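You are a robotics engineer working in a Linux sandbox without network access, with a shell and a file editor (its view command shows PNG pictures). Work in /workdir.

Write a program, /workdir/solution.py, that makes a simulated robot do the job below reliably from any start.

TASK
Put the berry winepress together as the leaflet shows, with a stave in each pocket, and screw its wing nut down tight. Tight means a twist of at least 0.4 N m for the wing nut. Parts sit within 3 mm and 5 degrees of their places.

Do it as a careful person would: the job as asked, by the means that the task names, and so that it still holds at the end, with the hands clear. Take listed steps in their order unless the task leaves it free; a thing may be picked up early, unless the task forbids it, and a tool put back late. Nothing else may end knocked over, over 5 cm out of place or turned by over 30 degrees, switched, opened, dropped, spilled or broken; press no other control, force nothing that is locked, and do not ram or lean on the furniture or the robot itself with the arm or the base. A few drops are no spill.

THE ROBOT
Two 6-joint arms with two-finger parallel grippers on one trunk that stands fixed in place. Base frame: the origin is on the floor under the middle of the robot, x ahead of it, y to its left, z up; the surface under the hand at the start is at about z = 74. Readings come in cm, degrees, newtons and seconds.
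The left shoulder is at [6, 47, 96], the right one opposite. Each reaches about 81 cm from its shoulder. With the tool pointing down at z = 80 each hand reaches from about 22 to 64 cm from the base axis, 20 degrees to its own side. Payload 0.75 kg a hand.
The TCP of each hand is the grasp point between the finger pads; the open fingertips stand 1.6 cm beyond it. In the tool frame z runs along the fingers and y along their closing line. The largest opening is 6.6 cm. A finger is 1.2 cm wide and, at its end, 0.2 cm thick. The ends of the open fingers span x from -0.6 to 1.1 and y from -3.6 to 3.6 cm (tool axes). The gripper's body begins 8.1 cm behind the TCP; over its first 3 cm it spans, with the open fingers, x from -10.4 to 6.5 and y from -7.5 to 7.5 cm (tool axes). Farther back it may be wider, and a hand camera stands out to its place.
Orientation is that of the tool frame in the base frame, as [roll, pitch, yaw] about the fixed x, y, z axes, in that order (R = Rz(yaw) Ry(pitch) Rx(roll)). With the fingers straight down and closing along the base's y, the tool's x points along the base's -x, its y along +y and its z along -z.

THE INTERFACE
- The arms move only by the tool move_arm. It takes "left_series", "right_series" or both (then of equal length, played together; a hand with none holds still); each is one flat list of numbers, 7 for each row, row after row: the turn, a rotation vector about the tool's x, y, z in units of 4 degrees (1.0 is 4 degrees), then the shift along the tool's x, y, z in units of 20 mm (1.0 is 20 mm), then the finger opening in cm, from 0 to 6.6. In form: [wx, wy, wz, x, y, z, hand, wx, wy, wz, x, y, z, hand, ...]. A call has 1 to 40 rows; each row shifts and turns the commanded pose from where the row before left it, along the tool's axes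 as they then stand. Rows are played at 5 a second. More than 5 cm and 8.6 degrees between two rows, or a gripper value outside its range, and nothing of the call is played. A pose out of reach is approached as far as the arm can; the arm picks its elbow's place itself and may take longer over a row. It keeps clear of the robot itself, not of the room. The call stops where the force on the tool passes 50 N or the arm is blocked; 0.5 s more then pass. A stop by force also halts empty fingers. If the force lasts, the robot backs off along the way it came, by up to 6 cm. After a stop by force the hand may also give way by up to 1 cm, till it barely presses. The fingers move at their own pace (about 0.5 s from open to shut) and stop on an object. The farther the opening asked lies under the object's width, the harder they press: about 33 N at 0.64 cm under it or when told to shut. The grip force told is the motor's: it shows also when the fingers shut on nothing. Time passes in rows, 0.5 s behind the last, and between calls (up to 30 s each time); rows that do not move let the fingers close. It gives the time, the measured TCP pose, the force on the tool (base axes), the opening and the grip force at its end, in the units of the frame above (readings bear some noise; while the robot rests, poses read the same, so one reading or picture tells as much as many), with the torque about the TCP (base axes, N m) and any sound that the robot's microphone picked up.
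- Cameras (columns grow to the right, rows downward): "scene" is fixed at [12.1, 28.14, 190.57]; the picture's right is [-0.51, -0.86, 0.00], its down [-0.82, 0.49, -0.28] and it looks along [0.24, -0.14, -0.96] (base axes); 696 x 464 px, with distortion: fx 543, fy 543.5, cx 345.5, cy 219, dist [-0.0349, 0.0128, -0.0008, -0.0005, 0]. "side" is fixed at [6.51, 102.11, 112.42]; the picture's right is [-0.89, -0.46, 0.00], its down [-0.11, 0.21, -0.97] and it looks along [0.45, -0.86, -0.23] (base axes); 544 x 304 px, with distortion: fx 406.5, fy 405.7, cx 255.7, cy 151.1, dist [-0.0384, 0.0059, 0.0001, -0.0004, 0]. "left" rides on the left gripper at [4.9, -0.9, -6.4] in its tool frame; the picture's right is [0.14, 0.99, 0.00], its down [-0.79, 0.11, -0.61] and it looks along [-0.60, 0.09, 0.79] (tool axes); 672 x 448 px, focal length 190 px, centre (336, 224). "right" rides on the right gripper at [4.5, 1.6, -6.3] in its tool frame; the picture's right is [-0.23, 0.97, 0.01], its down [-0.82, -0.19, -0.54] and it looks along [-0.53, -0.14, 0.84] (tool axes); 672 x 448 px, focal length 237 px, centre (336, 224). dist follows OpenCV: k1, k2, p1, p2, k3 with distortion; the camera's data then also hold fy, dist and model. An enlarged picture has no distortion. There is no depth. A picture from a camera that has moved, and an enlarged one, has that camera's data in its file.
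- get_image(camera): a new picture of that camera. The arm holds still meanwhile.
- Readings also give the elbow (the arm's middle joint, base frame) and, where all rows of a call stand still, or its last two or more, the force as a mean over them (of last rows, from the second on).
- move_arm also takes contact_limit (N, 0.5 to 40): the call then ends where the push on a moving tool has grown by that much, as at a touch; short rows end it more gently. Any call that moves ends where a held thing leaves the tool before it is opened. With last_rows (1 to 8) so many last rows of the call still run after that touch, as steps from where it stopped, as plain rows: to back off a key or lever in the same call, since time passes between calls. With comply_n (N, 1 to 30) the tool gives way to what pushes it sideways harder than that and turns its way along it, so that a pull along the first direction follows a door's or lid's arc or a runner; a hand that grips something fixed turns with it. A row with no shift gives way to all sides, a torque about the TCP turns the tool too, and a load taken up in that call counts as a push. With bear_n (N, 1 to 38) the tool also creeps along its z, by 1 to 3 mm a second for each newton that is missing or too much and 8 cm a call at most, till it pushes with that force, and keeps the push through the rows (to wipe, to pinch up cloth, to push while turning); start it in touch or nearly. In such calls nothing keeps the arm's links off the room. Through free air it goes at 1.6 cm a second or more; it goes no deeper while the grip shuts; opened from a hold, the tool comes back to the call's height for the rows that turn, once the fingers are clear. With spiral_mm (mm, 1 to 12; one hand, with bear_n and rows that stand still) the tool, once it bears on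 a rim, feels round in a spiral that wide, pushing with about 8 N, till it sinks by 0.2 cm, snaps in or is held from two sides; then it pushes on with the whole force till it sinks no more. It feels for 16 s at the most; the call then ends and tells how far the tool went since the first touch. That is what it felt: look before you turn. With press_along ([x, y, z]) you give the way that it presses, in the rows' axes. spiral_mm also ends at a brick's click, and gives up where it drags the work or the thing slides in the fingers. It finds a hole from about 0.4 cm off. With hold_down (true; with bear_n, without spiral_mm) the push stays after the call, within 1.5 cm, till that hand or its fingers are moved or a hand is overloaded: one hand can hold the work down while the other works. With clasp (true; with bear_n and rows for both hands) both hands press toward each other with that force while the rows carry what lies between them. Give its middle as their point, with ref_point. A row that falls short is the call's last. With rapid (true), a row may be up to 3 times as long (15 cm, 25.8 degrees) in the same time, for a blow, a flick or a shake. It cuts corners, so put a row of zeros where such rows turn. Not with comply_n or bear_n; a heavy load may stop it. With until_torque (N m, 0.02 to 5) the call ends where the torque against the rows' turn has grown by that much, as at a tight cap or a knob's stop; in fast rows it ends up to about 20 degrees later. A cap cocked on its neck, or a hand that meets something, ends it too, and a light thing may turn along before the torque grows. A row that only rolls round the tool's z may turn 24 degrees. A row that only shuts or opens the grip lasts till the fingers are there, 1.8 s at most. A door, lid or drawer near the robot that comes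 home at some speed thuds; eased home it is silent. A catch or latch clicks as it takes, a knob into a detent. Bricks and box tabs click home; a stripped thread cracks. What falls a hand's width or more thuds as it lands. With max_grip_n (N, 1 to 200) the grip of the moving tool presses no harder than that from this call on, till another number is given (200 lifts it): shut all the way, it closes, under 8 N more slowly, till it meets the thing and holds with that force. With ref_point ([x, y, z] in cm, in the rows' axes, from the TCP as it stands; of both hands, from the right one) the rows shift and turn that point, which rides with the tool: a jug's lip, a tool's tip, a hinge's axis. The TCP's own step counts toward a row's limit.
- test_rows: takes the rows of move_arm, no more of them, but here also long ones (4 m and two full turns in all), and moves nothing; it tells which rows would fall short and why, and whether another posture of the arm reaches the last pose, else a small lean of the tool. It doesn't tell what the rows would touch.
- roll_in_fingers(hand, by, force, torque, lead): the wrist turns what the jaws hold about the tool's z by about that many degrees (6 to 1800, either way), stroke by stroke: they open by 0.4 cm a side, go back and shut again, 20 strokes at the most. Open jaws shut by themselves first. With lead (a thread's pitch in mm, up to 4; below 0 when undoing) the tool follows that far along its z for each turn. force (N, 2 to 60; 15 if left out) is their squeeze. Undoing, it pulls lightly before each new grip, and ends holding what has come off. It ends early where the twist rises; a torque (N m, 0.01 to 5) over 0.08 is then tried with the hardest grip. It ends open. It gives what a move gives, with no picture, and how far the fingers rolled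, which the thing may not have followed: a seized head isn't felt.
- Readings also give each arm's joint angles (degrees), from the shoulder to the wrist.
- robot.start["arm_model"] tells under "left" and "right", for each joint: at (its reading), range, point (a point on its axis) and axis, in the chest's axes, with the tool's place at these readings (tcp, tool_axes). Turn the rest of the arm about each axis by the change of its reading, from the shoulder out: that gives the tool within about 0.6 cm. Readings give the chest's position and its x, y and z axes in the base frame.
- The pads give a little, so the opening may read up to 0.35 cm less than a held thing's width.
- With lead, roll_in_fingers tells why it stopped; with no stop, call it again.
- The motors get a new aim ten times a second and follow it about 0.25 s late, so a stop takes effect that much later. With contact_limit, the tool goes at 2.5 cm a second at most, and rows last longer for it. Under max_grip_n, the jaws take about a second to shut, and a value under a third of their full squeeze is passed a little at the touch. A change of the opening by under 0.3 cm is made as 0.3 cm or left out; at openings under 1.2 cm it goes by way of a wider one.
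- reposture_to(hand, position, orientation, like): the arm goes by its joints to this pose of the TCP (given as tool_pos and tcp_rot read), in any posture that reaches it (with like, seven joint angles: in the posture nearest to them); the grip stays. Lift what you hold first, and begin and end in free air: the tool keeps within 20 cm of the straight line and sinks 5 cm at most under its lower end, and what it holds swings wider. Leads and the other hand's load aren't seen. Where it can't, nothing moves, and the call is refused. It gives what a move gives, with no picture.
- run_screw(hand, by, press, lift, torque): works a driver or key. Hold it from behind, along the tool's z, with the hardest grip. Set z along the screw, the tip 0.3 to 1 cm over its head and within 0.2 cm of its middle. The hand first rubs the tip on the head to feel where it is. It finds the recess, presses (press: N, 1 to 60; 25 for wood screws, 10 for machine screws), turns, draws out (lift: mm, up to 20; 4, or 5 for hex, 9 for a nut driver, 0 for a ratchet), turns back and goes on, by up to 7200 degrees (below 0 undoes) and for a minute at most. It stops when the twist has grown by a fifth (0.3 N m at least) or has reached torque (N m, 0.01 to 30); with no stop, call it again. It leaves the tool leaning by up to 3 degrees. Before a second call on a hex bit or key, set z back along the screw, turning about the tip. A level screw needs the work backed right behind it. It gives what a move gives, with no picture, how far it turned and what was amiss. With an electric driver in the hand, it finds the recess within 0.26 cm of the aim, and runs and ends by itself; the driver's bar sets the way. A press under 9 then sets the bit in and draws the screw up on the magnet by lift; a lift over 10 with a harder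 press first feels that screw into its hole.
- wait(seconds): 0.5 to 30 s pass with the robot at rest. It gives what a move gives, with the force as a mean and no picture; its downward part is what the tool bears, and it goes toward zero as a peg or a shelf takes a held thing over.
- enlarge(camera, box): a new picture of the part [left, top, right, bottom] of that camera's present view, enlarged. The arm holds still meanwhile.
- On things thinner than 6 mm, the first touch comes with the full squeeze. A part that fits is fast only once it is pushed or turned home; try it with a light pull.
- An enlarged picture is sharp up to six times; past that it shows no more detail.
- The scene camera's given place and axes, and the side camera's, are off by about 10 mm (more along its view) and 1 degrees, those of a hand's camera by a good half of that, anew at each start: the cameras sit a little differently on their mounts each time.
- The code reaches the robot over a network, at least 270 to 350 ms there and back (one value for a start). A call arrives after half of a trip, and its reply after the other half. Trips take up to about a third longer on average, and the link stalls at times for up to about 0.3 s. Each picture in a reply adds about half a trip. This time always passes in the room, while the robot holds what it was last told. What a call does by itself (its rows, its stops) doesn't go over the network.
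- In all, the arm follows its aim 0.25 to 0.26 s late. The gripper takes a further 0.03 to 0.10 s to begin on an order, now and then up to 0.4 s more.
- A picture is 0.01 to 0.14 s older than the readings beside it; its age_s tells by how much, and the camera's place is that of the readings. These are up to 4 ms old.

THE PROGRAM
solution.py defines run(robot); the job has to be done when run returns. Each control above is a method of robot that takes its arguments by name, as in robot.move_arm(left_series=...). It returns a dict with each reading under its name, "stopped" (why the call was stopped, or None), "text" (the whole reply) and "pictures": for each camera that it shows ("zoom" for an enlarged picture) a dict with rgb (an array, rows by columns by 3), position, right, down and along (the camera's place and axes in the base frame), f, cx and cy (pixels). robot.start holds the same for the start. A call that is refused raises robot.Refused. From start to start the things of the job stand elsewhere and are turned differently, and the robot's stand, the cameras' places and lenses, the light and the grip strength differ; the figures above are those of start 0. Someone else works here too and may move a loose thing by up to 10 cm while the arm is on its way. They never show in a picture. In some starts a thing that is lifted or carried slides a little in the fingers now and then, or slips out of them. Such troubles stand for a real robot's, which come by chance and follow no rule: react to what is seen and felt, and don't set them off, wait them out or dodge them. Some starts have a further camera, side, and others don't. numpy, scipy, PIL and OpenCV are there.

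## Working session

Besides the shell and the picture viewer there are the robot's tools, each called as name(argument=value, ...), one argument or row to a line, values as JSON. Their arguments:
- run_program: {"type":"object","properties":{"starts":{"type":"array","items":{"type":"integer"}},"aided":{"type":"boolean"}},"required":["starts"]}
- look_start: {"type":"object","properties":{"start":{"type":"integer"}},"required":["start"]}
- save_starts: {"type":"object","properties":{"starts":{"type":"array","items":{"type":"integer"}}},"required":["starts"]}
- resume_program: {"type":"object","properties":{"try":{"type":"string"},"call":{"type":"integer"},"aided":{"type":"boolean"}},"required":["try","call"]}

Start 0 reads:
time_s: 0.0
left_tool_pos: [30.72, 17.66, 112.63]
left_tcp_rot: [179.5, -0.5, 179.9]
left_force: [-1.0, 0.3, -0.6]
left_ft_torque: [-0.04, -0.03, 0.01]
left_grip_width: 6.6
left_gripper_force: 0.1
left_joint angles: [49.8, 7.0, 0.0, 68.3, 0.1, 105.3, 49.7]
left_elbow: [12.21, 39.69, 125.0]
right_tool_pos: [32.53, -14.0, 105.61]
right_tcp_rot: [-179.3, -0.5, 180.0]
right_force: [-0.3, -0.3, -0.2]
right_ft_torque: [-0.01, -0.01, -0.01]
right_grip_width: 6.6
right_gripper_force: 0.0
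right_joint angles: [51.2, 13.3, 0.0, 73.3, 0.0, 94.2, 51.1]
right_elbow: [13.99, -37.1, 123.8]
chest position: [-0.0, 0.01, 95.99]
chest axes: [[1.0, 0.0, 0.0], [0.0, 1.0, 0.0], [0.0, 0.0, 1.0]]
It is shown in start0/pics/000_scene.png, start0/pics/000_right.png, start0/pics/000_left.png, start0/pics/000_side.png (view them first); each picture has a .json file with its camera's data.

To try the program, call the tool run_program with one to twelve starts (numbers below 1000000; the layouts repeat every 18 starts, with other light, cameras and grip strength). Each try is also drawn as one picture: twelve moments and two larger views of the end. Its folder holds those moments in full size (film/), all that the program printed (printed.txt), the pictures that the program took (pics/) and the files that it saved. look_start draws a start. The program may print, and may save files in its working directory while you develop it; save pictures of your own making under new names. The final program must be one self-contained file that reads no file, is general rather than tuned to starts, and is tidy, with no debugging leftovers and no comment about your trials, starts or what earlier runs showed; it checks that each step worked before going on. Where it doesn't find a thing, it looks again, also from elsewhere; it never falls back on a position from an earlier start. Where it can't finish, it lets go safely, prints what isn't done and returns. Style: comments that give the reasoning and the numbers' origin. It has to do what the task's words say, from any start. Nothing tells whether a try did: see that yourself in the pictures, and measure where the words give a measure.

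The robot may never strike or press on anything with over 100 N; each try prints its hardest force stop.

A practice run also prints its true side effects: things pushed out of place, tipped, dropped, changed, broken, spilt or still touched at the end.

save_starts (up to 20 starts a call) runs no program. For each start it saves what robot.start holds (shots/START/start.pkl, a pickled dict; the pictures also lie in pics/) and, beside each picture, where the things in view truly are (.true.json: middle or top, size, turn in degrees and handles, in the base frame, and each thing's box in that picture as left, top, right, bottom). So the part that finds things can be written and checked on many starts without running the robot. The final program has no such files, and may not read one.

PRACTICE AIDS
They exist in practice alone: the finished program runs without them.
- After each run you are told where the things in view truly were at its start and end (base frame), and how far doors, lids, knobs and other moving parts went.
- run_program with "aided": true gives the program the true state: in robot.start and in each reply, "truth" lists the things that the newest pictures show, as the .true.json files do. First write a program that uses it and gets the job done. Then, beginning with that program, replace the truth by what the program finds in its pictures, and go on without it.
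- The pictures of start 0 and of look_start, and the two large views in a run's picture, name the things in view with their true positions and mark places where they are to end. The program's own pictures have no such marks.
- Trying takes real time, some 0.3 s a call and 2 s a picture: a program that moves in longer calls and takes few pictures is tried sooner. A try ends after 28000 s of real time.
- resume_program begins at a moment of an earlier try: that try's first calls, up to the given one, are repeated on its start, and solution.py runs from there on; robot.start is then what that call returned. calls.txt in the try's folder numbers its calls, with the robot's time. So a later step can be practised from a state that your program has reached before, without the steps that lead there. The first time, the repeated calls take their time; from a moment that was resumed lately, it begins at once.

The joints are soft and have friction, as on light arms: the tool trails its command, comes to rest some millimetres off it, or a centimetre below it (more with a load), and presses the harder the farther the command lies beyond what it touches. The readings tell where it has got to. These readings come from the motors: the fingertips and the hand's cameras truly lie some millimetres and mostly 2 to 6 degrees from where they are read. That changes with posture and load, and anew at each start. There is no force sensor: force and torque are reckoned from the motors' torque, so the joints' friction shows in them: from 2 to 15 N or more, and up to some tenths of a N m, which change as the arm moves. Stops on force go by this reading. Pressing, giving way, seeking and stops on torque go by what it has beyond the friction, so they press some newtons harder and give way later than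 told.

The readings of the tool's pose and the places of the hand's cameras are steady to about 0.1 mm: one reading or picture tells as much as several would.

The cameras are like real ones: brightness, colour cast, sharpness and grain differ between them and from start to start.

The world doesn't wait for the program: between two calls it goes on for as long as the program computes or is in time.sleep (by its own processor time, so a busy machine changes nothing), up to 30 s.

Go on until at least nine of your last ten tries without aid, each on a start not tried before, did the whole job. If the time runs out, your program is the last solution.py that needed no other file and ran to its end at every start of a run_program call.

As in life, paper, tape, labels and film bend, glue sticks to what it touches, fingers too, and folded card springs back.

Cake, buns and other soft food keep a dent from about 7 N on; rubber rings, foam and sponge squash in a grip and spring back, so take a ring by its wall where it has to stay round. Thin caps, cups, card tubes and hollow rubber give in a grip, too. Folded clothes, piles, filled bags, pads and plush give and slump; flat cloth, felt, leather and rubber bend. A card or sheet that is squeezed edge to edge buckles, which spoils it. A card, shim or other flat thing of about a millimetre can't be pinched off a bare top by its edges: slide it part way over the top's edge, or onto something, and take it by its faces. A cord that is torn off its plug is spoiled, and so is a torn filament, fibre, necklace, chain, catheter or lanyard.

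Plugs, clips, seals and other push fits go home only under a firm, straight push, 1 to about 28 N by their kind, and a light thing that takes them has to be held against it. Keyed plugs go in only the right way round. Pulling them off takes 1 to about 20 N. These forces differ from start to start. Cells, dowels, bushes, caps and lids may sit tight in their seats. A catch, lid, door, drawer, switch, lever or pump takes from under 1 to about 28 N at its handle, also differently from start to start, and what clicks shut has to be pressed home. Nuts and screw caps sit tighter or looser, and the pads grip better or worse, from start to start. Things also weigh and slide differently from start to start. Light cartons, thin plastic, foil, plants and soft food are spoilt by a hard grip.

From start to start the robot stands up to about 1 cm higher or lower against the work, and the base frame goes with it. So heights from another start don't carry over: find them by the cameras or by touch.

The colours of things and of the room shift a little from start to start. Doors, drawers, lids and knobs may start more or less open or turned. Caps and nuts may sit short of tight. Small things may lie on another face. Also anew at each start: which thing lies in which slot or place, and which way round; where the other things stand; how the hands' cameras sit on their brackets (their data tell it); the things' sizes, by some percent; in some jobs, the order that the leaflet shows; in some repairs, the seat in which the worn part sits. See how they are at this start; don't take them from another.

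```bash
cd /workdir; ls -laR . | head -50; nproc; free -g; python3 -V; for f in start0/pics/*.json; do echo $f; cat $f; echo; done
```

```text
.:
total 16
drwxr-xr-x  4 agent agent 4096 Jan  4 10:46 .
drwxr-xr-x 22 root  root  4096 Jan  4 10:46 ..
drwxr-xr-x  2 agent agent 4096 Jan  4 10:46 pics
drwxr-xr-x  3 agent agent 4096 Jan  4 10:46 start0

./pics:
total 8
drwxr-xr-x 2 agent agent 4096 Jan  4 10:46 .
drwxr-xr-x 4 agent agent 4096 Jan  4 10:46 ..

./start0:
total 12
drwxr-xr-x 3 agent agent 4096 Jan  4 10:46 .
drwxr-xr-x 4 agent agent 4096 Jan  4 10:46 ..
drwxr-xr-x 2 agent agent 4096 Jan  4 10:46 pics

./start0/pics:
total 1464
drwxr-xr-x 2 agent agent   4096 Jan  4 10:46 .
drwxr-xr-x 3 agent agent   4096 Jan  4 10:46 ..
-rw-r--r-- 1 agent agent    191 Jan  1  1970 000_left.json
-rw-r--r-- 1 agent agent 388730 Jan  1  1970 000_left.png
-rw-r--r-- 1 agent agent    199 Jan  1  1970 000_right.json
-rw-r--r-- 1 agent agent 405719 Jan  1  1970 000_right.png
-rw-r--r-- 1 agent agent    273 Jan  1  1970 000_scene.json
-rw-r--r-- 1 agent agent 442446 Jan  1  1970 000_scene.png
-rw-r--r-- 1 agent agent    273 Jan  1  1970 000_side.json
-rw-r--r-- 1 agent agent 228147 Jan  1  1970 000_side.png
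2
               total        used        free      shared  buff/cache   available
Mem:               3           0           3           0           0           3
Swap:              0           0           0
Python 3.13.15
start0/pics/000_left.json
{"position": [25.87, 16.8, 119.0], "right": [-0.1404, 0.99, 0.0132], "down": [0.7922, 0.1043, 0.6012], "along": [0.5939, 0.0947, -0.799], "f": 189.5, "cx": 336.0, "cy": 224.0, "age_s": 0.039}
start0/pics/000_right.json
{"position": [28.19, -12.35, 111.92], "right": [0.2362, 0.9714, -0.0241], "down": [0.8222, -0.1865, 0.5379], "along": [0.5179, -0.1469, -0.8427], "f": 237.2, "cx": 336.0, "cy": 224.0, "age_s": 0.037}
start0/pics/000_scene.json
{"position": [12.1, 28.14, 190.57], "right": [-0.5106, -0.8598, 0.0], "down": [-0.8249, 0.4899, -0.282], "along": [0.2424, -0.144, -0.9594], "f": 543.0, "cx": 345.5, "cy": 219.0, "fy": 543.5, "dist": [-0.0349, 0.0128, -0.0008, -0.0005, 0], "model": "radial", "age_s": 0.04}
start0/pics/000_side.json
{"position": [6.51, 102.11, 112.42], "right": [-0.8862, -0.4633, 0.0], "down": [-0.108, 0.2065, -0.9725], "along": [0.4505, -0.8618, -0.233], "f": 406.5, "cx": 255.7, "cy": 151.1, "fy": 405.7, "dist": [-0.0384, 0.0059, 0.0001, -0.0004, 0], "model": "radial", "age_s": 0.03}
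```

View /workdir/start0/pics/000_scene.png

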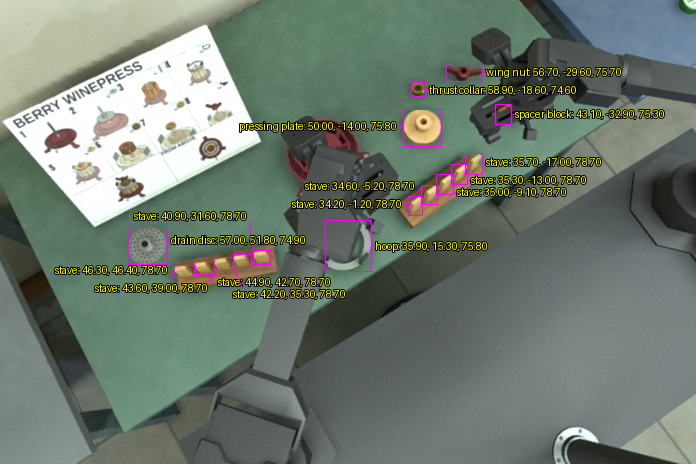

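View /workdir/start0/pics/000_right.png

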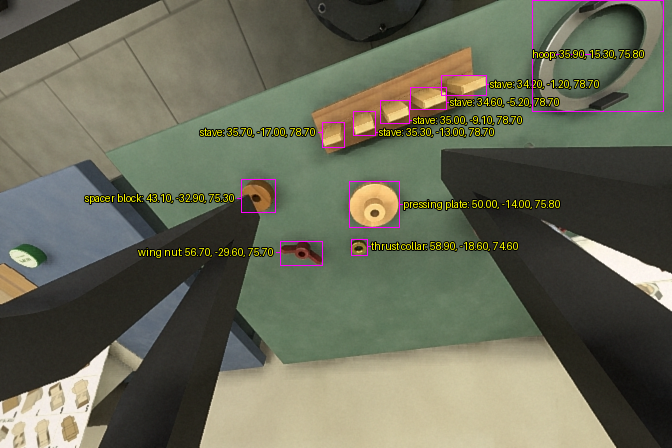

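View /workdir/start0/pics/000_left.png

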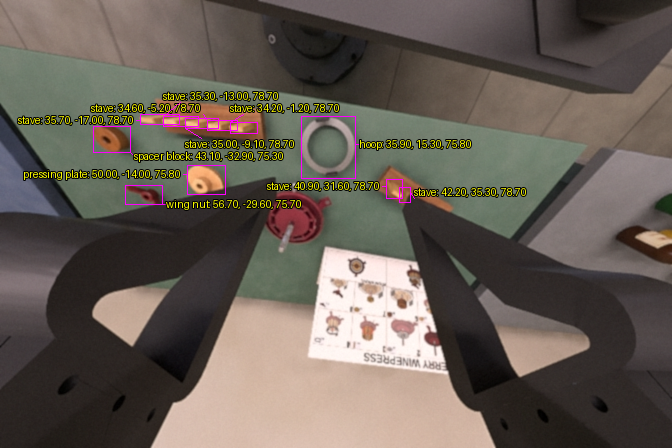

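View /workdir/start0/pics/000_side.png

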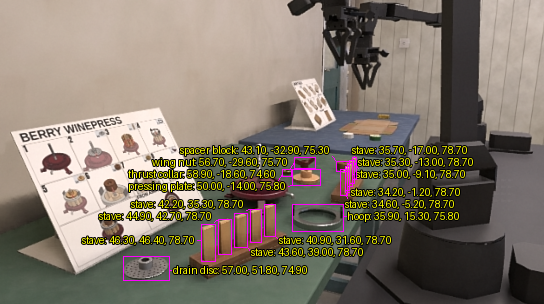

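save_starts(
  starts=[0,1,2,3,4,5,6,7,8,9,10,11,12,13,14,15,16,17],
)

```text
shots/0: start.pkl, pics/000_scene.true.json, pics/000_right.true.json, pics/000_left.true.json, pics/000_side.true.json
shots/1: start.pkl, pics/000_scene.true.json, pics/000_right.true.json, pics/000_left.true.json, pics/000_side.true.json
shots/2: start.pkl, pics/000_scene.true.json, pics/000_right.true.json, pics/000_left.true.json, pics/000_side.true.json
shots/3: start.pkl, pics/000_scene.true.json, pics/000_right.true.json, pics/000_left.true.json, pics/000_side.true.json
shots/4: start.pkl, pics/000_scene.true.json, pics/000_right.true.json, pics/000_left.true.json, pics/000_side.true.json
shots/5: start.pkl, pics/000_scene.true.json, pics/000_right.true.json, pics/000_left.true.json, pics/000_side.true.json
shots/6: start.pkl, pics/000_scene.true.json, pics/000_right.true.json, pics/000_left.true.json, pics/000_side.true.json
shots/7: start.pkl, pics/000_scene.true.json, pics/000_right.true.json, pics/000_left.true.json, pics/000_side.true.json
shots/8: start.pkl, pics/000_scene.true.json, pics/000_right.true.json, pics/000_left.true.json, pics/000_side.true.json
shots/9: start.pkl, pics/000_scene.true.json, pics/000_right.true.json, pics/000_left.true.json, pics/000_side.true.json
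shots/10: start.pkl, pics/000_scene.true.json, pics/000_right.true.json, pics/000_left.true.json, pics/000_side.true.json
shots/11: start.pkl, pics/000_scene.true.json, pics/000_right.true.json, pics/000_left.true.json, pics/000_side.true.json
shots/12: start.pkl, pics/000_scene.true.json, pics/000_right.true.json, pics/000_left.true.json, pics/000_side.true.json
shots/13: start.pkl, pics/000_scene.true.json, pics/000_right.true.json, pics/000_left.true.json, pics/000_side.true.json
shots/14: start.pkl, pics/000_scene.true.json, pics/000_right.true.json, pics/000_left.true.json, pics/000_side.true.json
shots/15: start.pkl, pics/000_scene.true.json, pics/000_right.true.json, pics/000_left.true.json, pics/000_side.true.json
shots/16: start.pkl, pics/000_scene.true.json, pics/000_right.true.json, pics/000_left.true.json, pics/000_side.true.json
shots/17: start.pkl, pics/000_scene.true.json, pics/000_right.true.json, pics/000_left.true.json, pics/000_side.true.json
```

```bash
cd /workdir; ls -R shots | head -40; cat shots/0/pics/*scene*.true.json
```

```text
shots:
0
1
10
11
12
13
14
15
16
17
2
3
4
5
6
7
8
9

shots/0:
pics
start.pkl

shots/0/pics:
000_left.json
000_left.png
000_left.true.json
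000_right.json
000_right.png
000_right.true.json
000_scene.json
000_scene.png
000_scene.true.json
000_side.json
000_side.png
000_side.true.json

shots/1:
pics
{"time_s": 0.0, "things": [{"name": "stave", "centre": [46.3, 46.4, 78.7], "size": [2.4, 0.9, 7.9], "yaw": 70.0, "tilt": 0, "foot_top_z": [74.8, 82.7], "box": [174, 265, 195, 277]}, {"name": "stave", "centre": [44.9, 42.7, 78.7], "size": [2.4, 0.9, 7.9], "yaw": 70.0, "tilt": 0, "foot_top_z": [74.8, 82.7], "box": [194, 261, 214, 274]}, {"name": "stave", "centre": [43.6, 39.0, 78.7], "size": [2.4, 0.9, 7.9], "yaw": 70.0, "tilt": 0, "foot_top_z": [74.8, 82.7], "box": [214, 257, 233, 271]}, {"name": "stave", "centre": [42.2, 35.3, 78.7], "size": [2.4, 0.9, 7.9], "yaw": 70.0, "tilt": 0, "foot_top_z": [74.8, 82.7], "box": [233, 254, 251, 267]}, {"name": "stave", "centre": [40.9, 31.6, 78.7], "size": [2.4, 0.9, 7.9], "yaw": 70.0, "tilt": 0, "foot_top_z": [74.8, 82.7], "box": [253, 250, 270, 264]}, {"name": "stave", "centre": [34.2, -1.2, 78.7], "size": [2.4, 0.9, 7.9], "yaw": 95.0, "tilt": 0, "foot_top_z": [74.8, 82.7], "box": [408, 196, 422, 215]}, {"name": "stave", "centre": [34.6, -5.2, 78.7], "size": [2.4, 0.9, 7.9], "yaw": 95.0, "tilt": 0, "foot_top_z": [74.8, 82.7], "box": [421, 185, 437, 204]}, {"name": "stave", "centre": [35.0, -9.1, 78.7], "size": [2.4, 0.9, 7.9], "yaw": 95.0, "tilt": 0, "foot_top_z": [74.8, 82.7], "box": [436, 174, 453, 194]}, {"name": "stave", "centre": [35.3, -13.0, 78.7], "size": [2.4, 0.9, 7.9], "yaw": -85.0, "tilt": 0, "foot_top_z": [74.8, 82.7], "box": [451, 164, 467, 184]}, {"name": "stave", "centre": [35.7, -17.0, 78.7], "size": [2.4, 0.9, 7.9], "yaw": 95.0, "tilt": 0, "foot_top_z": [74.8, 82.7], "box": [465, 153, 482, 174]}, {"name": "drain disc", "centre": [57.0, 51.8, 74.9], "size": [8.3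, 8.3, 1.8], "yaw": -55.0, "tilt": 0, "foot_top_z": [74.0, 75.8], "box": [128, 227, 167, 264]}, {"name": "pressing plate", "centre": [50.0, -14.0, 75.8], "size": [8.5, 8.5, 3.6], "yaw": 139.0, "tilt": 0, "foot_top_z": [74.0, 77.6], "box": [403, 109, 441, 146]}, {"name": "spacer block", "centre": [43.1, -32.9, 75.3], "size": [5.1, 5.1, 2.6], "yaw": -158.0, "tilt": 0, "foot_top_z": [74.0, 76.6], "box": [495, 104, 511, 124]}, {"name": "thrust collar", "centre": [58.9, -18.6, 74.6], "size": [3.2, 3.2, 1.2], "yaw": -49.0, "tilt": 0, "foot_top_z": [74.0, 75.2], "box": [411, 82, 425, 96]}, {"name": "hoop", "centre": [35.9, 15.3, 75.8], "size": [12.1, 12.1, 3.6], "yaw": -161.0, "tilt": 0, "foot_top_z": [74.0, 77.6], "box": [325, 220, 371, 271]}, {"name": "wing nut", "centre": [56.7, -29.6, 75.7], "size": [8.3, 3.0, 3.4], "yaw": 54.0, "tilt": 0, "foot_top_z": [74.0, 77.4], "box": [446, 65, 482, 81]}]}
```

```bash
cd /workdir; cat > /tmp/a.py <<'E'
import pickle, json, numpy as np
from PIL import Image
s=pickle.load(open('shots/0/start.pkl','rb'))
for k,v in s.items():
    if k=='pictures':
        for c,p in v.items(): print(c,{a:(b if a!='rgb' else b.shape) for a,b in p.items()})
    else: print(k,v)
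for i in range(18):
    th={}
    for c in ['scene','left','right','side']:
        for t in json.load(open(f'shots/{i}/pics/000_{c}.true.json'))['things']:
            th[(t['name'],tuple(t['centre']))]=t
    print('==',i)
    for k,t in th.items():
        print('  ',{a:b for a,b in t.items() if a!='box'}) if t['name']!='stave' else None
    st=[t for t in th.values() if t['name']=='stave']
    print('   staves',len(st),st[0]['size'],st[0]['foot_top_z'],[(t['centre'][:2],t['yaw']) for t in st])
for g in range(3):
    im=Image.new('RGB',(696*2,464*3))
    for j in range(6):
        im.paste(Image.open(f'shots/{g*6+j}/pics/000_scene.png'),((j%2)*696,(j//2)*464))
    im.save(f'/tmp/m{g}.png')
E
python3 /tmp/a.py | sed "s/'name': //; s/'centre': //; s/'size': /s/; s/'tilt': 0, //; s/'foot_top_z': /z/"
```

```text
stopped None
text time_s: 0.0
left_tool_pos: [30.72, 17.66, 112.63]
left_tcp_rot: [179.5, -0.5, 179.9]
left_force: [-1.0, 0.3, -0.6]
left_ft_torque: [-0.04, -0.03, 0.01]
left_grip_width: 6.6
left_gripper_force: 0.1
left_joint angles: [49.8, 7.0, 0.0, 68.3, 0.1, 105.3, 49.7]
left_elbow: [12.21, 39.69, 125.0]
right_tool_pos: [32.53, -14.0, 105.61]
right_tcp_rot: [-179.3, -0.5, 180.0]
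right_force: [-0.3, -0.3, -0.2]
right_ft_torque: [-0.01, -0.01, -0.01]
right_grip_width: 6.6
right_gripper_force: 0.0
right_joint angles: [51.2, 13.3, 0.0, 73.3, 0.0, 94.2, 51.1]
right_elbow: [13.99, -37.1, 123.8]
chest position: [-0.0, 0.01, 95.99]
chest axes: [[1.0, 0.0, 0.0], [0.0, 1.0, 0.0], [0.0, 0.0, 1.0]]
time_s 0.0
left_tool_pos [30.72, 17.66, 112.63]
left_tcp_rot [179.5, -0.5, 179.9]
left_force [-1.0, 0.3, -0.6]
left_ft_torque [-0.04, -0.03, 0.01]
left_grip_width 6.6
left_gripper_force 0.1
left_joint angles [49.8, 7.0, 0.0, 68.3, 0.1, 105.3, 49.7]
left_elbow [12.21, 39.69, 125.0]
right_tool_pos [32.53, -14.0, 105.61]
right_tcp_rot [-179.3, -0.5, 180.0]
right_force [-0.3, -0.3, -0.2]
right_ft_torque [-0.01, -0.01, -0.01]
right_grip_width 6.6
right_gripper_force 0.0
right_joint angles [51.2, 13.3, 0.0, 73.3, 0.0, 94.2, 51.1]
right_elbow [13.99, -37.1, 123.8]
chest position [-0.0, 0.01, 95.99]
chest axes [[1.0, 0.0, 0.0], [0.0, 1.0, 0.0], [0.0, 0.0, 1.0]]
scene {'position': array([ 12.1 ,  28.14, 190.57]), 'right': array([-0.5106, -0.8598,  0.    ]), 'down': array([-0.8249,  0.4899, -0.282 ]), 'along': array([ 0.2424, -0.144 , -0.9594]), 'f': 543.0, 'cx': 345.5, 'cy': 219.0, 'fy': 543.5, 'dist': array([-0.0349,  0.0128, -0.0008, -0.0005,  0.    ]), 'model': 'radial', 'age_s': 0.04, 'rgb': (464, 696, 3)}
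right {'position': array([ 28.19, -12.35, 111.92]), 'right': array([ 0.2362,  0.9714, -0.0241]), 'down': array([ 0.8222, -0.1865,  0.5379]), 'along': array([ 0.5179, -0.1469, -0.8427]), 'f': 237.2, 'cx': 336.0, 'cy': 224.0, 'age_s': 0.037, 'rgb': (448, 672, 3)}
left {'position': array([ 25.87,  16.8 , 119.  ]), 'right': array([-0.1404,  0.99  ,  0.0132]), 'down': array([0.7922, 0.1043, 0.6012]), 'along': array([ 0.5939,  0.0947, -0.799 ]), 'f': 189.5, 'cx': 336.0, 'cy': 224.0, 'age_s': 0.039, 'rgb': (448, 672, 3)}
side {'position': array([  6.51, 102.11, 112.42]), 'right': array([-0.8862, -0.4633,  0.    ]), 'down': array([-0.108 ,  0.2065, -0.9725]), 'along': array([ 0.4505, -0.8618, -0.233 ]), 'f': 406.5, 'cx': 255.7, 'cy': 151.1, 'fy': 405.7, 'dist': array([-0.0384,  0.0059,  0.0001, -0.0004,  0.    ]), 'model': 'radial', 'age_s': 0.03, 'rgb': (304, 544, 3)}
arm_model {'left': {'at': [49.84, 7.04, 0.0, 68.34, 0.08, 105.35, 49.72], 'range': [[-175.0, 175.0], [-104.0, 70.0], [0.0, 0.0], [2.0, 178.0], [-175.0, 175.0], [-105.0, 126.0], [-175.0, 175.0]], 'point': [[6.0, 47.0, -4.8], [6.0, 47.0, 0.0], [6.0, 47.0, 0.0], [12.18, 39.67, 29.04], [24.67, 24.88, 34.09], [30.91, 17.49, 36.61], [30.81, 17.58, 26.14]], 'axis': [[0.0, 0.0, -1.0], [0.7642, 0.645, 0.0], [0.0, 0.0, 0.0], [0.7642, 0.645, 0.0], [-0.6241, 0.7395, -0.2523], [0.7645, 0.6447, -0.0014], [0.0093, -0.0089, 0.9999]], 'slides': [False, False, False, False, False, False, False], 'tcp': [30.73, 17.66, 16.64], 'tool_axes': [[-1.0, 0.0017, 0.0086], [0.0017, 1.0, 0.0089], [-0.0086, 0.0089, -0.9999]]}, 'right': {'at': [51.19, 13.3, 0.0, 73.32, 0.02, 94.24, 51.13], 'range': [[-175.0, 175.0], [-104.0, 70.0], [0.0, 0.0], [2.0, 178.0], [-175.0, 175.0], [-105.0, 126.0], [-175.0, 175.0]], 'point': [[6.0, -47.0, -4.81], [6.0,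 -47.0, 0.0], [6.0, -47.0, 0.0], [13.96, -37.11, 27.82], [26.47, -21.55, 29.0], [32.73, -13.77, 29.59], [32.62, -13.89, 19.12]], 'axis': [[0.0, 0.0, 1.0], [-0.7792, 0.6267, 0.0], [0.0, 0.0, 0.0], [-0.7792, 0.6267, 0.0], [0.6257, 0.7779, 0.0588], [-0.7792, 0.6267, 0.0004], [-0.0098, -0.0115, -0.9999]], 'slides': [False, False, False, False, False, False, False], 'tcp': [32.54, -14.0, 9.62], 'tool_axes': [[-1.0, -0.0002, 0.009], [-0.0003, 0.9999, -0.0115], [-0.009, -0.0115, -0.9999]]}}
== 0
   {'drain disc', [57.0, 51.8, 74.9], s[8.3, 8.3, 1.8], 'yaw': -55.0, z[74.0, 75.8]}
   {'pressing plate', [50.0, -14.0, 75.8], s[8.5, 8.5, 3.6], 'yaw': 139.0, z[74.0, 77.6]}
   {'spacer block', [43.1, -32.9, 75.3], s[5.1, 5.1, 2.6], 'yaw': -158.0, z[74.0, 76.6]}
   {'thrust collar', [58.9, -18.6, 74.6], s[3.2, 3.2, 1.2], 'yaw': -49.0, z[74.0, 75.2]}
   {'hoop', [35.9, 15.3, 75.8], s[12.1, 12.1, 3.6], 'yaw': -161.0, z[74.0, 77.6]}
   {'wing nut', [56.7, -29.6, 75.7], s[8.3, 3.0, 3.4], 'yaw': 54.0, z[74.0, 77.4]}
   staves 10 [2.4, 0.9, 7.9] [74.8, 82.7] [([46.3, 46.4], 70.0), ([44.9, 42.7], 70.0), ([43.6, 39.0], 70.0), ([42.2, 35.3], 70.0), ([40.9, 31.6], 70.0), ([34.2, -1.2], 95.0), ([34.6, -5.2], 95.0), ([35.0, -9.1], 95.0), ([35.3, -13.0], -85.0), ([35.7, -17.0], 95.0)]
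== 1
   {'drain disc', [54.4, 26.0, 75.1], s[8.1, 8.1, 1.7], 'yaw': 180.0, z[74.2, 75.9]}
   {'pressing plate', [36.9, 3.3, 75.9], s[8.2, 8.2, 3.5], 'yaw': 47.0, z[74.2, 77.7]}
   {'spacer block', [34.7, -52.1, 75.5], s[5.0, 5.0, 2.5], 'yaw': -76.0, z[74.2, 76.7]}
   {'thrust collar', [54.0, -24.8, 74.8], s[3.1, 3.1, 1.2], 'yaw': -112.0, z[74.2, 75.4]}
   {'hoop', [58.4, 7.2, 75.9], s[11.8, 11.8, 3.5], 'yaw': 90.0, z[74.2, 77.7]}
   {'wing nut', [61.8, -48.5, 75.8], s[8.1, 2.9, 3.3], 'yaw': -71.0, z[74.2, 77.5]}
   staves 10 [2.3, 0.9, 7.7] [75.0, 82.7] [([37.8, 27.4], 85.0), ([37.5, 23.6], 85.0), ([37.2, 19.7], -97.0), ([36.8, 15.9], 85.0), ([36.5, 12.1], 85.0), ([44.5, -25.7], 62.0), ([42.7, -29.1], 62.0), ([40.9, -32.5], 62.0), ([39.2, -35.9], 62.0), ([37.4, -39.3], -116.0)]
== 2
   {'drain disc', [64.4, 45.5, 74.3], s[8.4, 8.4, 1.8], 'yaw': 25.0, z[73.4, 75.2]}
   {'pressing plate', [52.8, -23.8, 75.2], s[8.6, 8.6, 3.6], 'yaw': 138.0, z[73.4, 77.0]}
   {'spacer block', [28.4, -32.5, 74.7], s[5.2, 5.2, 2.6], 'yaw': -117.0, z[73.4, 76.0]}
   {'thrust collar', [59.4, -35.5, 74.0], s[3.2, 3.2, 1.2], 'yaw': -16.0, z[73.4, 74.6]}
   {'hoop', [58.2, 15.0, 75.2], s[12.3, 12.3, 3.6], 'yaw': -157.0, z[73.4, 77.0]}
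   {'wing nut', [35.8, -6.6, 75.1], s[8.4, 3.0, 3.4], 'yaw': 80.0, z[73.4, 76.8]}
   staves 10 [2.4, 0.9, 8.0] [74.2, 82.2] [([45.8, 37.9], -98.0), ([45.1, 34.0], 81.0), ([44.5, 30.1], 81.0), ([43.9, 26.1], 81.0), ([43.3, 22.2], 81.0), ([42.7, -22.7], 68.0), ([41.2, -26.4], 68.0), ([39.7, -30.1], 68.0), ([38.2, -33.8], -115.0), ([36.7, -37.5], 68.0)]
== 3
   {'drain disc', [46.7, 35.7, 75.5], s[8.2, 8.2, 1.8], 'yaw': -67.0, z[74.7, 76.4]}
   {'pressing plate', [33.4, 9.7, 76.4], s[8.4, 8.4, 3.5], 'yaw': 73.0, z[74.7, 78.2]}
   {'spacer block', [43.9, -39.8, 75.9], s[5.1, 5.1, 2.5], 'yaw': 158.0, z[74.7, 77.2]}
   {'thrust collar', [44.0, -4.2, 75.2], s[3.1, 3.1, 1.2], 'yaw': 56.0, z[74.7, 75.8]}
   {'hoop', [66.4, -38.5, 76.4], s[12.0, 12.0, 3.5], 'yaw': -127.0, z[74.7, 78.2]}
   {'wing nut', [50.8, -5.6, 76.3], s[8.2, 2.9, 3.3], 'yaw': 68.0, z[74.7, 78.0]}
   staves 10 [2.3, 0.9, 7.8] [75.4, 83.3] [([28.9, 38.9], 111.0), ([30.3, 35.3], 111.0), ([31.8, 31.6], 111.0), ([33.2, 28.0], 111.0), ([34.6, 24.3], 109.0), ([36.5, -10.6], 98.0), ([37.3, -14.4], 101.0), ([38.1, -18.2], 101.0), ([38.9, -22.1], 101.0), ([39.6, -25.9], 101.0)]
== 4
   {'drain disc', [31.9, 9.2, 74.3], s[8.3, 8.3, 1.8], 'yaw': -63.0, z[73.4, 75.2]}
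   {'pressing plate', [64.3, -16.2, 75.2], s[8.5, 8.5, 3.6], 'yaw': -30.0, z[73.4, 77.0]}
   {'spacer block', [65.5, -40.2, 74.7], s[5.2, 5.2, 2.6], 'yaw': 15.0, z[73.4, 76.0]}
   {'thrust collar', [46.1, -19.0, 74.0], s[3.2, 3.2, 1.2], 'yaw': 34.0, z[73.4, 74.6]}
   {'hoop', [50.4, 32.4, 75.2], s[12.2, 12.2, 3.6], 'yaw': -151.0, z[73.4, 77.0]}
   {'wing nut', [60.8, -30.1, 75.1], s[8.3, 3.0, 3.4], 'yaw': 105.0, z[73.4, 76.8]}
   staves 10 [2.4, 0.9, 7.9] [74.2, 82.1] [([30.1, 42.7], 103.0), ([31.0, 38.9], 103.0), ([31.9, 35.0], 103.0), ([32.9, 31.1], 103.0), ([33.8, 27.3], 103.0), ([36.9, -13.7], 91.0), ([36.9, -17.6], 90.0), ([36.9, -21.6], 90.0), ([36.9, -25.6], 90.0), ([36.9, -29.5], 90.0)]
== 5
   {'drain disc', [43.6, 46.8, 75.4], s[8.6, 8.6, 1.9], 'yaw': -24.0, z[74.4, 76.3]}
   {'pressing plate', [54.0, -42.3, 76.3], s[8.9, 8.9, 3.7], 'yaw': 171.0, z[74.4, 78.1]}
   {'spacer block', [43.0, -44.0, 75.8], s[5.4, 5.4, 2.7], 'yaw': -61.0, z[74.4, 77.1]}
   {'thrust collar', [62.3, -40.8, 75.1], s[3.3, 3.3, 1.2], 'yaw': 28.0, z[74.4, 75.7]}
   {'hoop', [31.5, 0.8, 76.3], s[12.7, 12.7, 3.7], 'yaw': -76.0, z[74.4, 78.1]}
   {'wing nut', [65.6, -10.6, 76.2], s[8.6, 3.1, 3.5], 'yaw': -43.0, z[74.4, 77.9]}
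   staves 10 [2.5, 0.9, 8.2] [75.3, 83.5] [([42.0, 32.0], 58.0), ([39.9, 28.5], 58.0), ([37.7, 25.0], 58.0), ([35.5, 21.5], 58.0), ([33.4, 18.0], 59.0), ([44.6, -13.3], 71.0), ([43.1, -17.1], 70.0), ([41.7, -21.0], 73.0), ([40.3, -24.8], 70.0), ([38.8, -28.7], -113.0)]
== 6
   {'drain disc', [40.9, 57.3, 74.0], s[8.3, 8.3, 1.8], 'yaw': -84.0, z[73.1, 74.9]}
   {'pressing plate', [57.6, -7.4, 74.9], s[8.5, 8.5, 3.5], 'yaw': 170.0, z[73.1, 76.7]}
   {'spacer block', [29.1, -29.1, 74.4], s[5.1, 5.1, 2.6], 'yaw': -80.0, z[73.1, 75.7]}
   {'thrust collar', [41.4, 4.3, 73.7], s[3.2, 3.2, 1.2], 'yaw': 166.0, z[73.1, 74.3]}
   {'hoop', [46.8, 26.4, 74.9], s[12.1, 12.1, 3.5], 'yaw': 142.0, z[73.1, 76.7]}
   {'wing nut', [56.8, 7.5, 74.8], s[8.3, 3.0, 3.3], 'yaw': -8.0, z[73.1, 76.5]}
   staves 10 [2.4, 0.9, 7.9] [73.9, 81.8] [([25.8, 46.9], 105.0), ([26.8, 43.1], -76.0), ([27.8, 39.3], 105.0), ([28.8, 35.5], 103.0), ([29.8, 31.7], 101.0), ([37.8, -0.8], 45.0), ([35.0, -3.6], 45.0), ([32.2, -6.4], 45.0), ([29.5, -9.2], 45.0), ([26.7, -12.0], 42.0)]
== 7
   {'drain disc', [49.6, 39.0, 74.6], s[8.4, 8.4, 1.8], 'yaw': 133.0, z[73.7, 75.5]}
   {'pressing plate', [63.8, -25.8, 75.5], s[8.6, 8.6, 3.6], 'yaw': 5.0, z[73.7, 77.3]}
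   {'spacer block', [31.2, -34.8, 75.0], s[5.2, 5.2, 2.6], 'yaw': 67.0, z[73.7, 76.3]}
   {'thrust collar', [71.0, -37.7, 74.3], s[3.2, 3.2, 1.2], 'yaw': -106.0, z[73.7, 74.9]}
   {'hoop', [39.4, 1.1, 75.5], s[12.3, 12.3, 3.6], 'yaw': -49.0, z[73.7, 77.3]}
   {'wing nut', [46.8, -19.4, 75.4], s[8.4, 3.0, 3.4], 'yaw': -120.0, z[73.7, 77.1]}
   staves 10 [2.4, 0.9, 8.0] [74.5, 82.5] [([46.4, 26.4], -76.0), ([47.4, 22.5], 106.0), ([48.5, 18.7], 106.0), ([49.6, 14.8], 106.0), ([50.7, 11.0], 106.0), ([47.9, -28.1], 65.0), ([46.2, -31.8], 65.0), ([44.5, -35.4], -112.0), ([42.8, -39.0], 65.0), ([41.2, -42.6], 65.0)]
== 8
   {'drain disc', [52.5, 41.5, 74.7], s[8.5, 8.5, 1.8], 'yaw': 3.0, z[73.8, 75.6]}
   {'pressing plate', [35.0, 13.1, 75.6], s[8.7, 8.7, 3.7], 'yaw': 89.0, z[73.8, 77.5]}
   {'spacer block', [69.1, -22.9, 75.1], s[5.3, 5.3, 2.6], 'yaw': 39.0, z[73.8, 76.4]}
   {'thrust collar', [25.5, -37.2, 74.4], s[3.3, 3.3, 1.2], 'yaw': 147.0, z[73.8, 75.0]}
   {'hoop', [56.3, 24.1, 75.6], s[12.5, 12.5, 3.7], 'yaw': 154.0, z[73.8, 77.5]}
   {'wing nut', [39.9, -49.1, 75.5], s[8.5, 3.0, 3.5], 'yaw': 135.0, z[73.8, 77.3]}
   staves 10 [2.4, 0.9, 8.1] [74.6, 82.7] [([38.8, 39.3], 80.0), ([38.1, 35.3], -97.0), ([37.5, 31.3], 80.0), ([36.8, 27.3], 80.0), ([36.1, 23.3], 80.0), ([34.1, -1.4], -128.0), ([31.4, -4.4], 49.0), ([28.7, -7.5], 49.0), ([26.0, -10.5], 49.0), ([23.3, -13.6], -128.0)]
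== 9
   {'drain disc', [56.2, -22.6, 75.2], s[7.8, 7.8, 1.7], 'yaw': 88.0, z[74.4, 76.1]}
   {'pressing plate', [33.3, -10.1, 76.1], s[8.0, 8.0, 3.4], 'yaw': -1.0, z[74.4, 77.7]}
   {'spacer block', [59.6, 28.7, 75.6], s[4.8, 4.8, 2.4], 'yaw': 128.0, z[74.4, 76.8]}
   {'thrust collar', [40.4, -27.2, 74.9], s[3.0, 3.0, 1.1], 'yaw': -133.0, z[74.4, 75.5]}
   {'hoop', [48.0, 8.0, 76.1], s[11.5, 11.5, 3.4], 'yaw': 13.0, z[74.4, 77.7]}
   {'wing nut', [64.8, -51.9, 76.0], s[7.8, 2.8, 3.2], 'yaw': -14.0, z[74.4, 77.6]}
   staves 10 [2.2, 0.8, 7.5] [75.1, 82.6] [([34.6, 15.6], 69.0), ([33.3, 12.2], 69.0), ([32.0, 8.7], 69.0), ([30.7, 5.2], 69.0), ([29.3, 1.7], 69.0), ([24.3, -22.0], 98.0), ([24.8, -25.7], 98.0), ([25.3, -29.4], 98.0), ([25.9, -33.1], 98.0), ([26.4, -36.8], 99.0)]
== 10
   {'drain disc', [66.0, -15.6, 75.8], s[8.0, 8.0, 1.7], 'yaw': -133.0, z[75.0, 76.7]}
   {'pressing plate', [38.3, -1.5, 76.7], s[8.2, 8.2, 3.4], 'yaw': -6.0, z[75.0, 78.4]}
   {'spacer block', [57.7, 33.5, 76.2], s[4.9, 4.9, 2.5], 'yaw': 100.0, z[75.0, 77.4]}
   {'thrust collar', [59.6, -32.5, 75.5], s[3.0, 3.0, 1.1], 'yaw': 14.0, z[75.0, 76.1]}
   {'hoop', [54.4, 15.1, 76.7], s[11.7, 11.7, 3.4], 'yaw': 150.0, z[75.0, 78.4]}
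   {'wing nut', [39.2, -42.5, 76.6], s[8.0, 2.8, 3.2], 'yaw': -179.0, z[75.0, 78.2]}
   staves 10 [2.3, 0.9, 7.6] [75.7, 83.3] [([37.7, 29.5], 84.0), ([37.3, 25.7], 84.0), ([37.0, 21.9], 84.0), ([36.6, 18.1], 84.0), ([36.2, 14.3], 84.0), ([37.0, -11.9], 77.0), ([36.1, -15.6], 77.0), ([35.3, -19.3], 77.0), ([34.4, -23.0], 77.0), ([33.6, -26.7], 77.0)]
== 11
   {'drain disc', [63.3, -23.1, 74.2], s[8.1, 8.1, 1.7], 'yaw': 29.0, z[73.3, 75.0]}
   {'pressing plate', [41.2, 4.1, 75.0], s[8.3, 8.3, 3.5], 'yaw': -127.0, z[73.3, 76.8]}
   {'spacer block', [56.4, 45.7, 74.6], s[5.0, 5.0, 2.5], 'yaw': 59.0, z[73.3, 75.8]}
   {'thrust collar', [49.7, -43.1, 73.9], s[3.1, 3.1, 1.2], 'yaw': 162.0, z[73.3, 74.5]}
   {'hoop', [65.7, 14.7, 75.0], s[11.8, 11.8, 3.5], 'yaw': -167.0, z[73.3, 76.8]}
   {'wing nut', [42.4, -39.3, 74.9], s[8.1, 2.9, 3.3], 'yaw': -116.0, z[73.3, 76.6]}
   staves 10 [2.3, 0.9, 7.7] [74.1, 81.8] [([45.7, 29.0], 85.0), ([45.2, 25.2], 83.0), ([44.8, 21.4], 83.0), ([44.3, 17.5], 83.0), ([43.9, 13.7], 83.0), ([47.2, -13.8], 105.0), ([48.2, -17.5], 105.0), ([49.2, -21.2], 105.0), ([50.1, -25.0], 105.0), ([51.1, -28.7], 105.0)]
== 12
   {'drain disc', [39.1, 38.4, 74.0], s[8.1, 8.1, 1.7], 'yaw': -12.0, z[73.2, 74.9]}
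   {'pressing plate', [55.9, 18.0, 74.9], s[8.2, 8.2, 3.5], 'yaw': -141.0, z[73.1, 76.6]}
   {'spacer block', [38.0, -48.7, 74.4], s[5.0, 5.0, 2.5], 'yaw': -147.0, z[73.2, 75.6]}
   {'thrust collar', [37.0, -35.2, 73.7], s[3.1, 3.1, 1.2], 'yaw': -102.0, z[73.1, 74.3]}
   {'hoop', [53.9, -17.2, 74.9], s[11.8, 11.8, 3.5], 'yaw': 132.0, z[73.2, 76.6]}
   {'wing nut', [69.5, -26.0, 74.8], s[8.1, 2.9, 3.3], 'yaw': 112.0, z[73.1, 76.4]}
   staves 10 [2.3, 0.9, 7.7] [73.9, 81.6] [([34.4, 25.7], 92.0), ([34.6, 21.9], 91.0), ([34.7, 18.0], -84.0), ([34.9, 14.2], -88.0), ([35.0, 10.4], 92.0), ([30.3, -10.6], 85.0), ([30.0, -14.4], 85.0), ([29.7, -18.3], -98.0), ([29.4, -22.1], 85.0), ([29.1, -25.9], 85.0)]
== 13
   {'drain disc', [48.6, 58.0, 74.2], s[8.9, 8.9, 1.9], 'yaw': 16.0, z[73.3, 75.2]}
   {'pressing plate', [36.7, 14.4, 75.2], s[9.1, 9.1, 3.8], 'yaw': 145.0, z[73.3, 77.1]}
   {'spacer block', [67.4, -39.7, 74.7], s[5.5, 5.5, 2.8], 'yaw': 110.0, z[73.3, 76.0]}
   {'thrust collar', [61.8, -7.9, 73.9], s[3.4, 3.4, 1.3], 'yaw': -102.0, z[73.3, 74.6]}
   {'hoop', [57.0, 30.3, 75.2], s[13.0, 13.0, 3.8], 'yaw': -25.0, z[73.3, 77.1]}
   {'wing nut', [51.9, -6.6, 75.1], s[8.9, 3.2, 3.6], 'yaw': -69.0, z[73.3, 76.9]}
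   staves 10 [2.5, 1.0, 8.5] [74.1, 82.6] [([33.8, 41.5], 95.0), ([34.1, 37.3], 95.0), ([34.4, 33.1], 95.0), ([34.8, 28.9], 95.0), ([35.1, 24.6], 95.0), ([41.7, -6.1], 89.0), ([41.7, -10.3], 89.0), ([41.6, -14.6], 91.0), ([41.5, -18.8], 89.0), ([41.4, -23.1], 89.0)]
== 14
   {'drain disc', [63.0, 30.0, 74.8], s[8.7, 8.7, 1.9], 'yaw': -164.0, z[73.9, 75.7]}
   {'pressing plate', [54.0, 9.9, 75.7], s[8.9, 8.9, 3.7], 'yaw': -143.0, z[73.9, 77.6]}
   {'spacer block', [55.5, -19.1, 75.2], s[5.4, 5.4, 2.7], 'yaw': -10.0, z[73.9, 76.5]}
   {'thrust collar', [65.9, -20.6, 74.5], s[3.3, 3.3, 1.2], 'yaw': -98.0, z[73.9, 75.1]}
   {'hoop', [58.3, -37.4, 75.7], s[12.7, 12.7, 3.7], 'yaw': -117.0, z[73.9, 77.6]}
   {'wing nut', [34.3, -2.0, 75.6], s[8.7, 3.1, 3.5], 'yaw': 26.0, z[73.9, 77.4]}
   staves 10 [2.5, 0.9, 8.2] [74.7, 82.9] [([39.5, 22.9], 90.0), ([39.5, 18.8], 90.0), ([39.6, 14.7], 90.0), ([39.6, 10.6], 90.0), ([39.6, 6.4], 90.0), ([30.7, -23.9], 75.0), ([29.6, -27.9], 75.0), ([28.6, -31.9], 75.0), ([27.6, -35.9], 75.0), ([26.5, -39.9], 75.0)]
== 15
   {'drain disc', [47.7, 17.6, 74.4], s[8.8, 8.8, 1.9], 'yaw': 43.0, z[73.5, 75.4]}
   {'pressing plate', [42.2, -25.9, 75.4], s[9.0, 9.0, 3.8], 'yaw': 179.0, z[73.5, 77.3]}
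   {'spacer block', [56.0, -20.3, 74.8], s[5.5, 5.5, 2.7], 'yaw': -4.0, z[73.5, 76.2]}
   {'thrust collar', [54.2, -46.0, 74.1], s[3.4, 3.4, 1.3], 'yaw': -56.0, z[73.5, 74.7]}
   {'hoop', [27.1, -12.7, 75.4], s[12.9, 12.9, 3.8], 'yaw': -24.0, z[73.5, 77.3]}
   {'wing nut', [65.3, -45.4, 75.3], s[8.8, 3.2, 3.6], 'yaw': 20.0, z[73.5, 77.1]}
   staves 10 [2.5, 0.9, 8.4] [74.3, 82.7] [([34.5, 15.9], -92.0), ([34.3, 11.7], -90.0), ([34.2, 7.5], 88.0), ([34.0, 3.3], 88.0), ([33.8, -0.9], 88.0), ([31.9, -27.6], -98.0), ([31.3, -31.8], 82.0), ([30.7, -36.0], 82.0), ([30.2, -40.1], 82.0), ([29.6, -44.3], 82.0)]
== 16
   {'drain disc', [50.2, 42.2, 75.3], s[7.8, 7.8, 1.7], 'yaw': 151.0, z[74.4, 76.1]}
   {'pressing plate', [64.2, 37.4, 76.1], s[8.0, 8.0, 3.3], 'yaw': 44.0, z[74.4, 77.8]}
   {'spacer block', [37.0, 8.0, 75.6], s[4.8, 4.8, 2.4], 'yaw': -93.0, z[74.4, 76.8]}
   {'thrust collar', [23.7, -20.3, 75.0], s[3.0, 3.0, 1.1], 'yaw': -168.0, z[74.4, 75.5]}
   {'hoop', [46.1, -28.2, 76.1], s[11.4, 11.4, 3.3], 'yaw': 33.0, z[74.4, 77.8]}
   {'wing nut', [38.8, -42.2, 76.0], s[7.8, 2.8, 3.2], 'yaw': -21.0, z[74.4, 77.6]}
   staves 10 [2.2, 0.8, 7.4] [75.2, 82.6] [([48.4, 26.5], 100.0), ([49.0, 22.9], 97.0), ([49.7, 19.2], 100.0), ([50.4, 15.6], 100.0), ([51.0, 11.9], 100.0), ([36.1, -10.6], 80.0), ([35.5, -14.2], 80.0), ([34.8, -17.9], 80.0), ([34.1, -21.6], 80.0), ([33.5, -25.2], -102.0)]
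== 17
   {'drain disc', [58.3, 50.0, 74.8], s[8.2, 8.2, 1.8], 'yaw': -104.0, z[73.9, 75.6]}
   {'pressing plate', [65.8, -31.9, 75.6], s[8.4, 8.4, 3.5], 'yaw': 177.0, z[73.9, 77.4]}
   {'spacer block', [32.3, -7.7, 75.2], s[5.1, 5.1, 2.6], 'yaw': 98.0, z[73.9, 76.4]}
   {'thrust collar', [42.2, -44.2, 74.5], s[3.1, 3.1, 1.2], 'yaw': 63.0, z[73.9, 75.1]}
   {'hoop', [58.9, 28.3, 75.6], s[12.1, 12.1, 3.5], 'yaw': 98.0, z[73.9, 77.4]}
   {'wing nut', [67.5, -13.5, 75.5], s[8.2, 2.9, 3.3], 'yaw': 69.0, z[73.9, 77.2]}
   staves 10 [2.4, 0.9, 7.8] [74.7, 82.5] [([48.6, 34.8], 74.0), ([47.5, 31.0], 74.0), ([46.4, 27.2], 74.0), ([45.4, 23.4], 74.0), ([44.3, 19.6], -104.0), ([47.6, -17.7], 47.0), ([44.7, -20.4], 43.0), ([41.9, -23.1], -135.0), ([39.0, -25.8], 43.0), ([36.2, -28.5], 43.0)]
```

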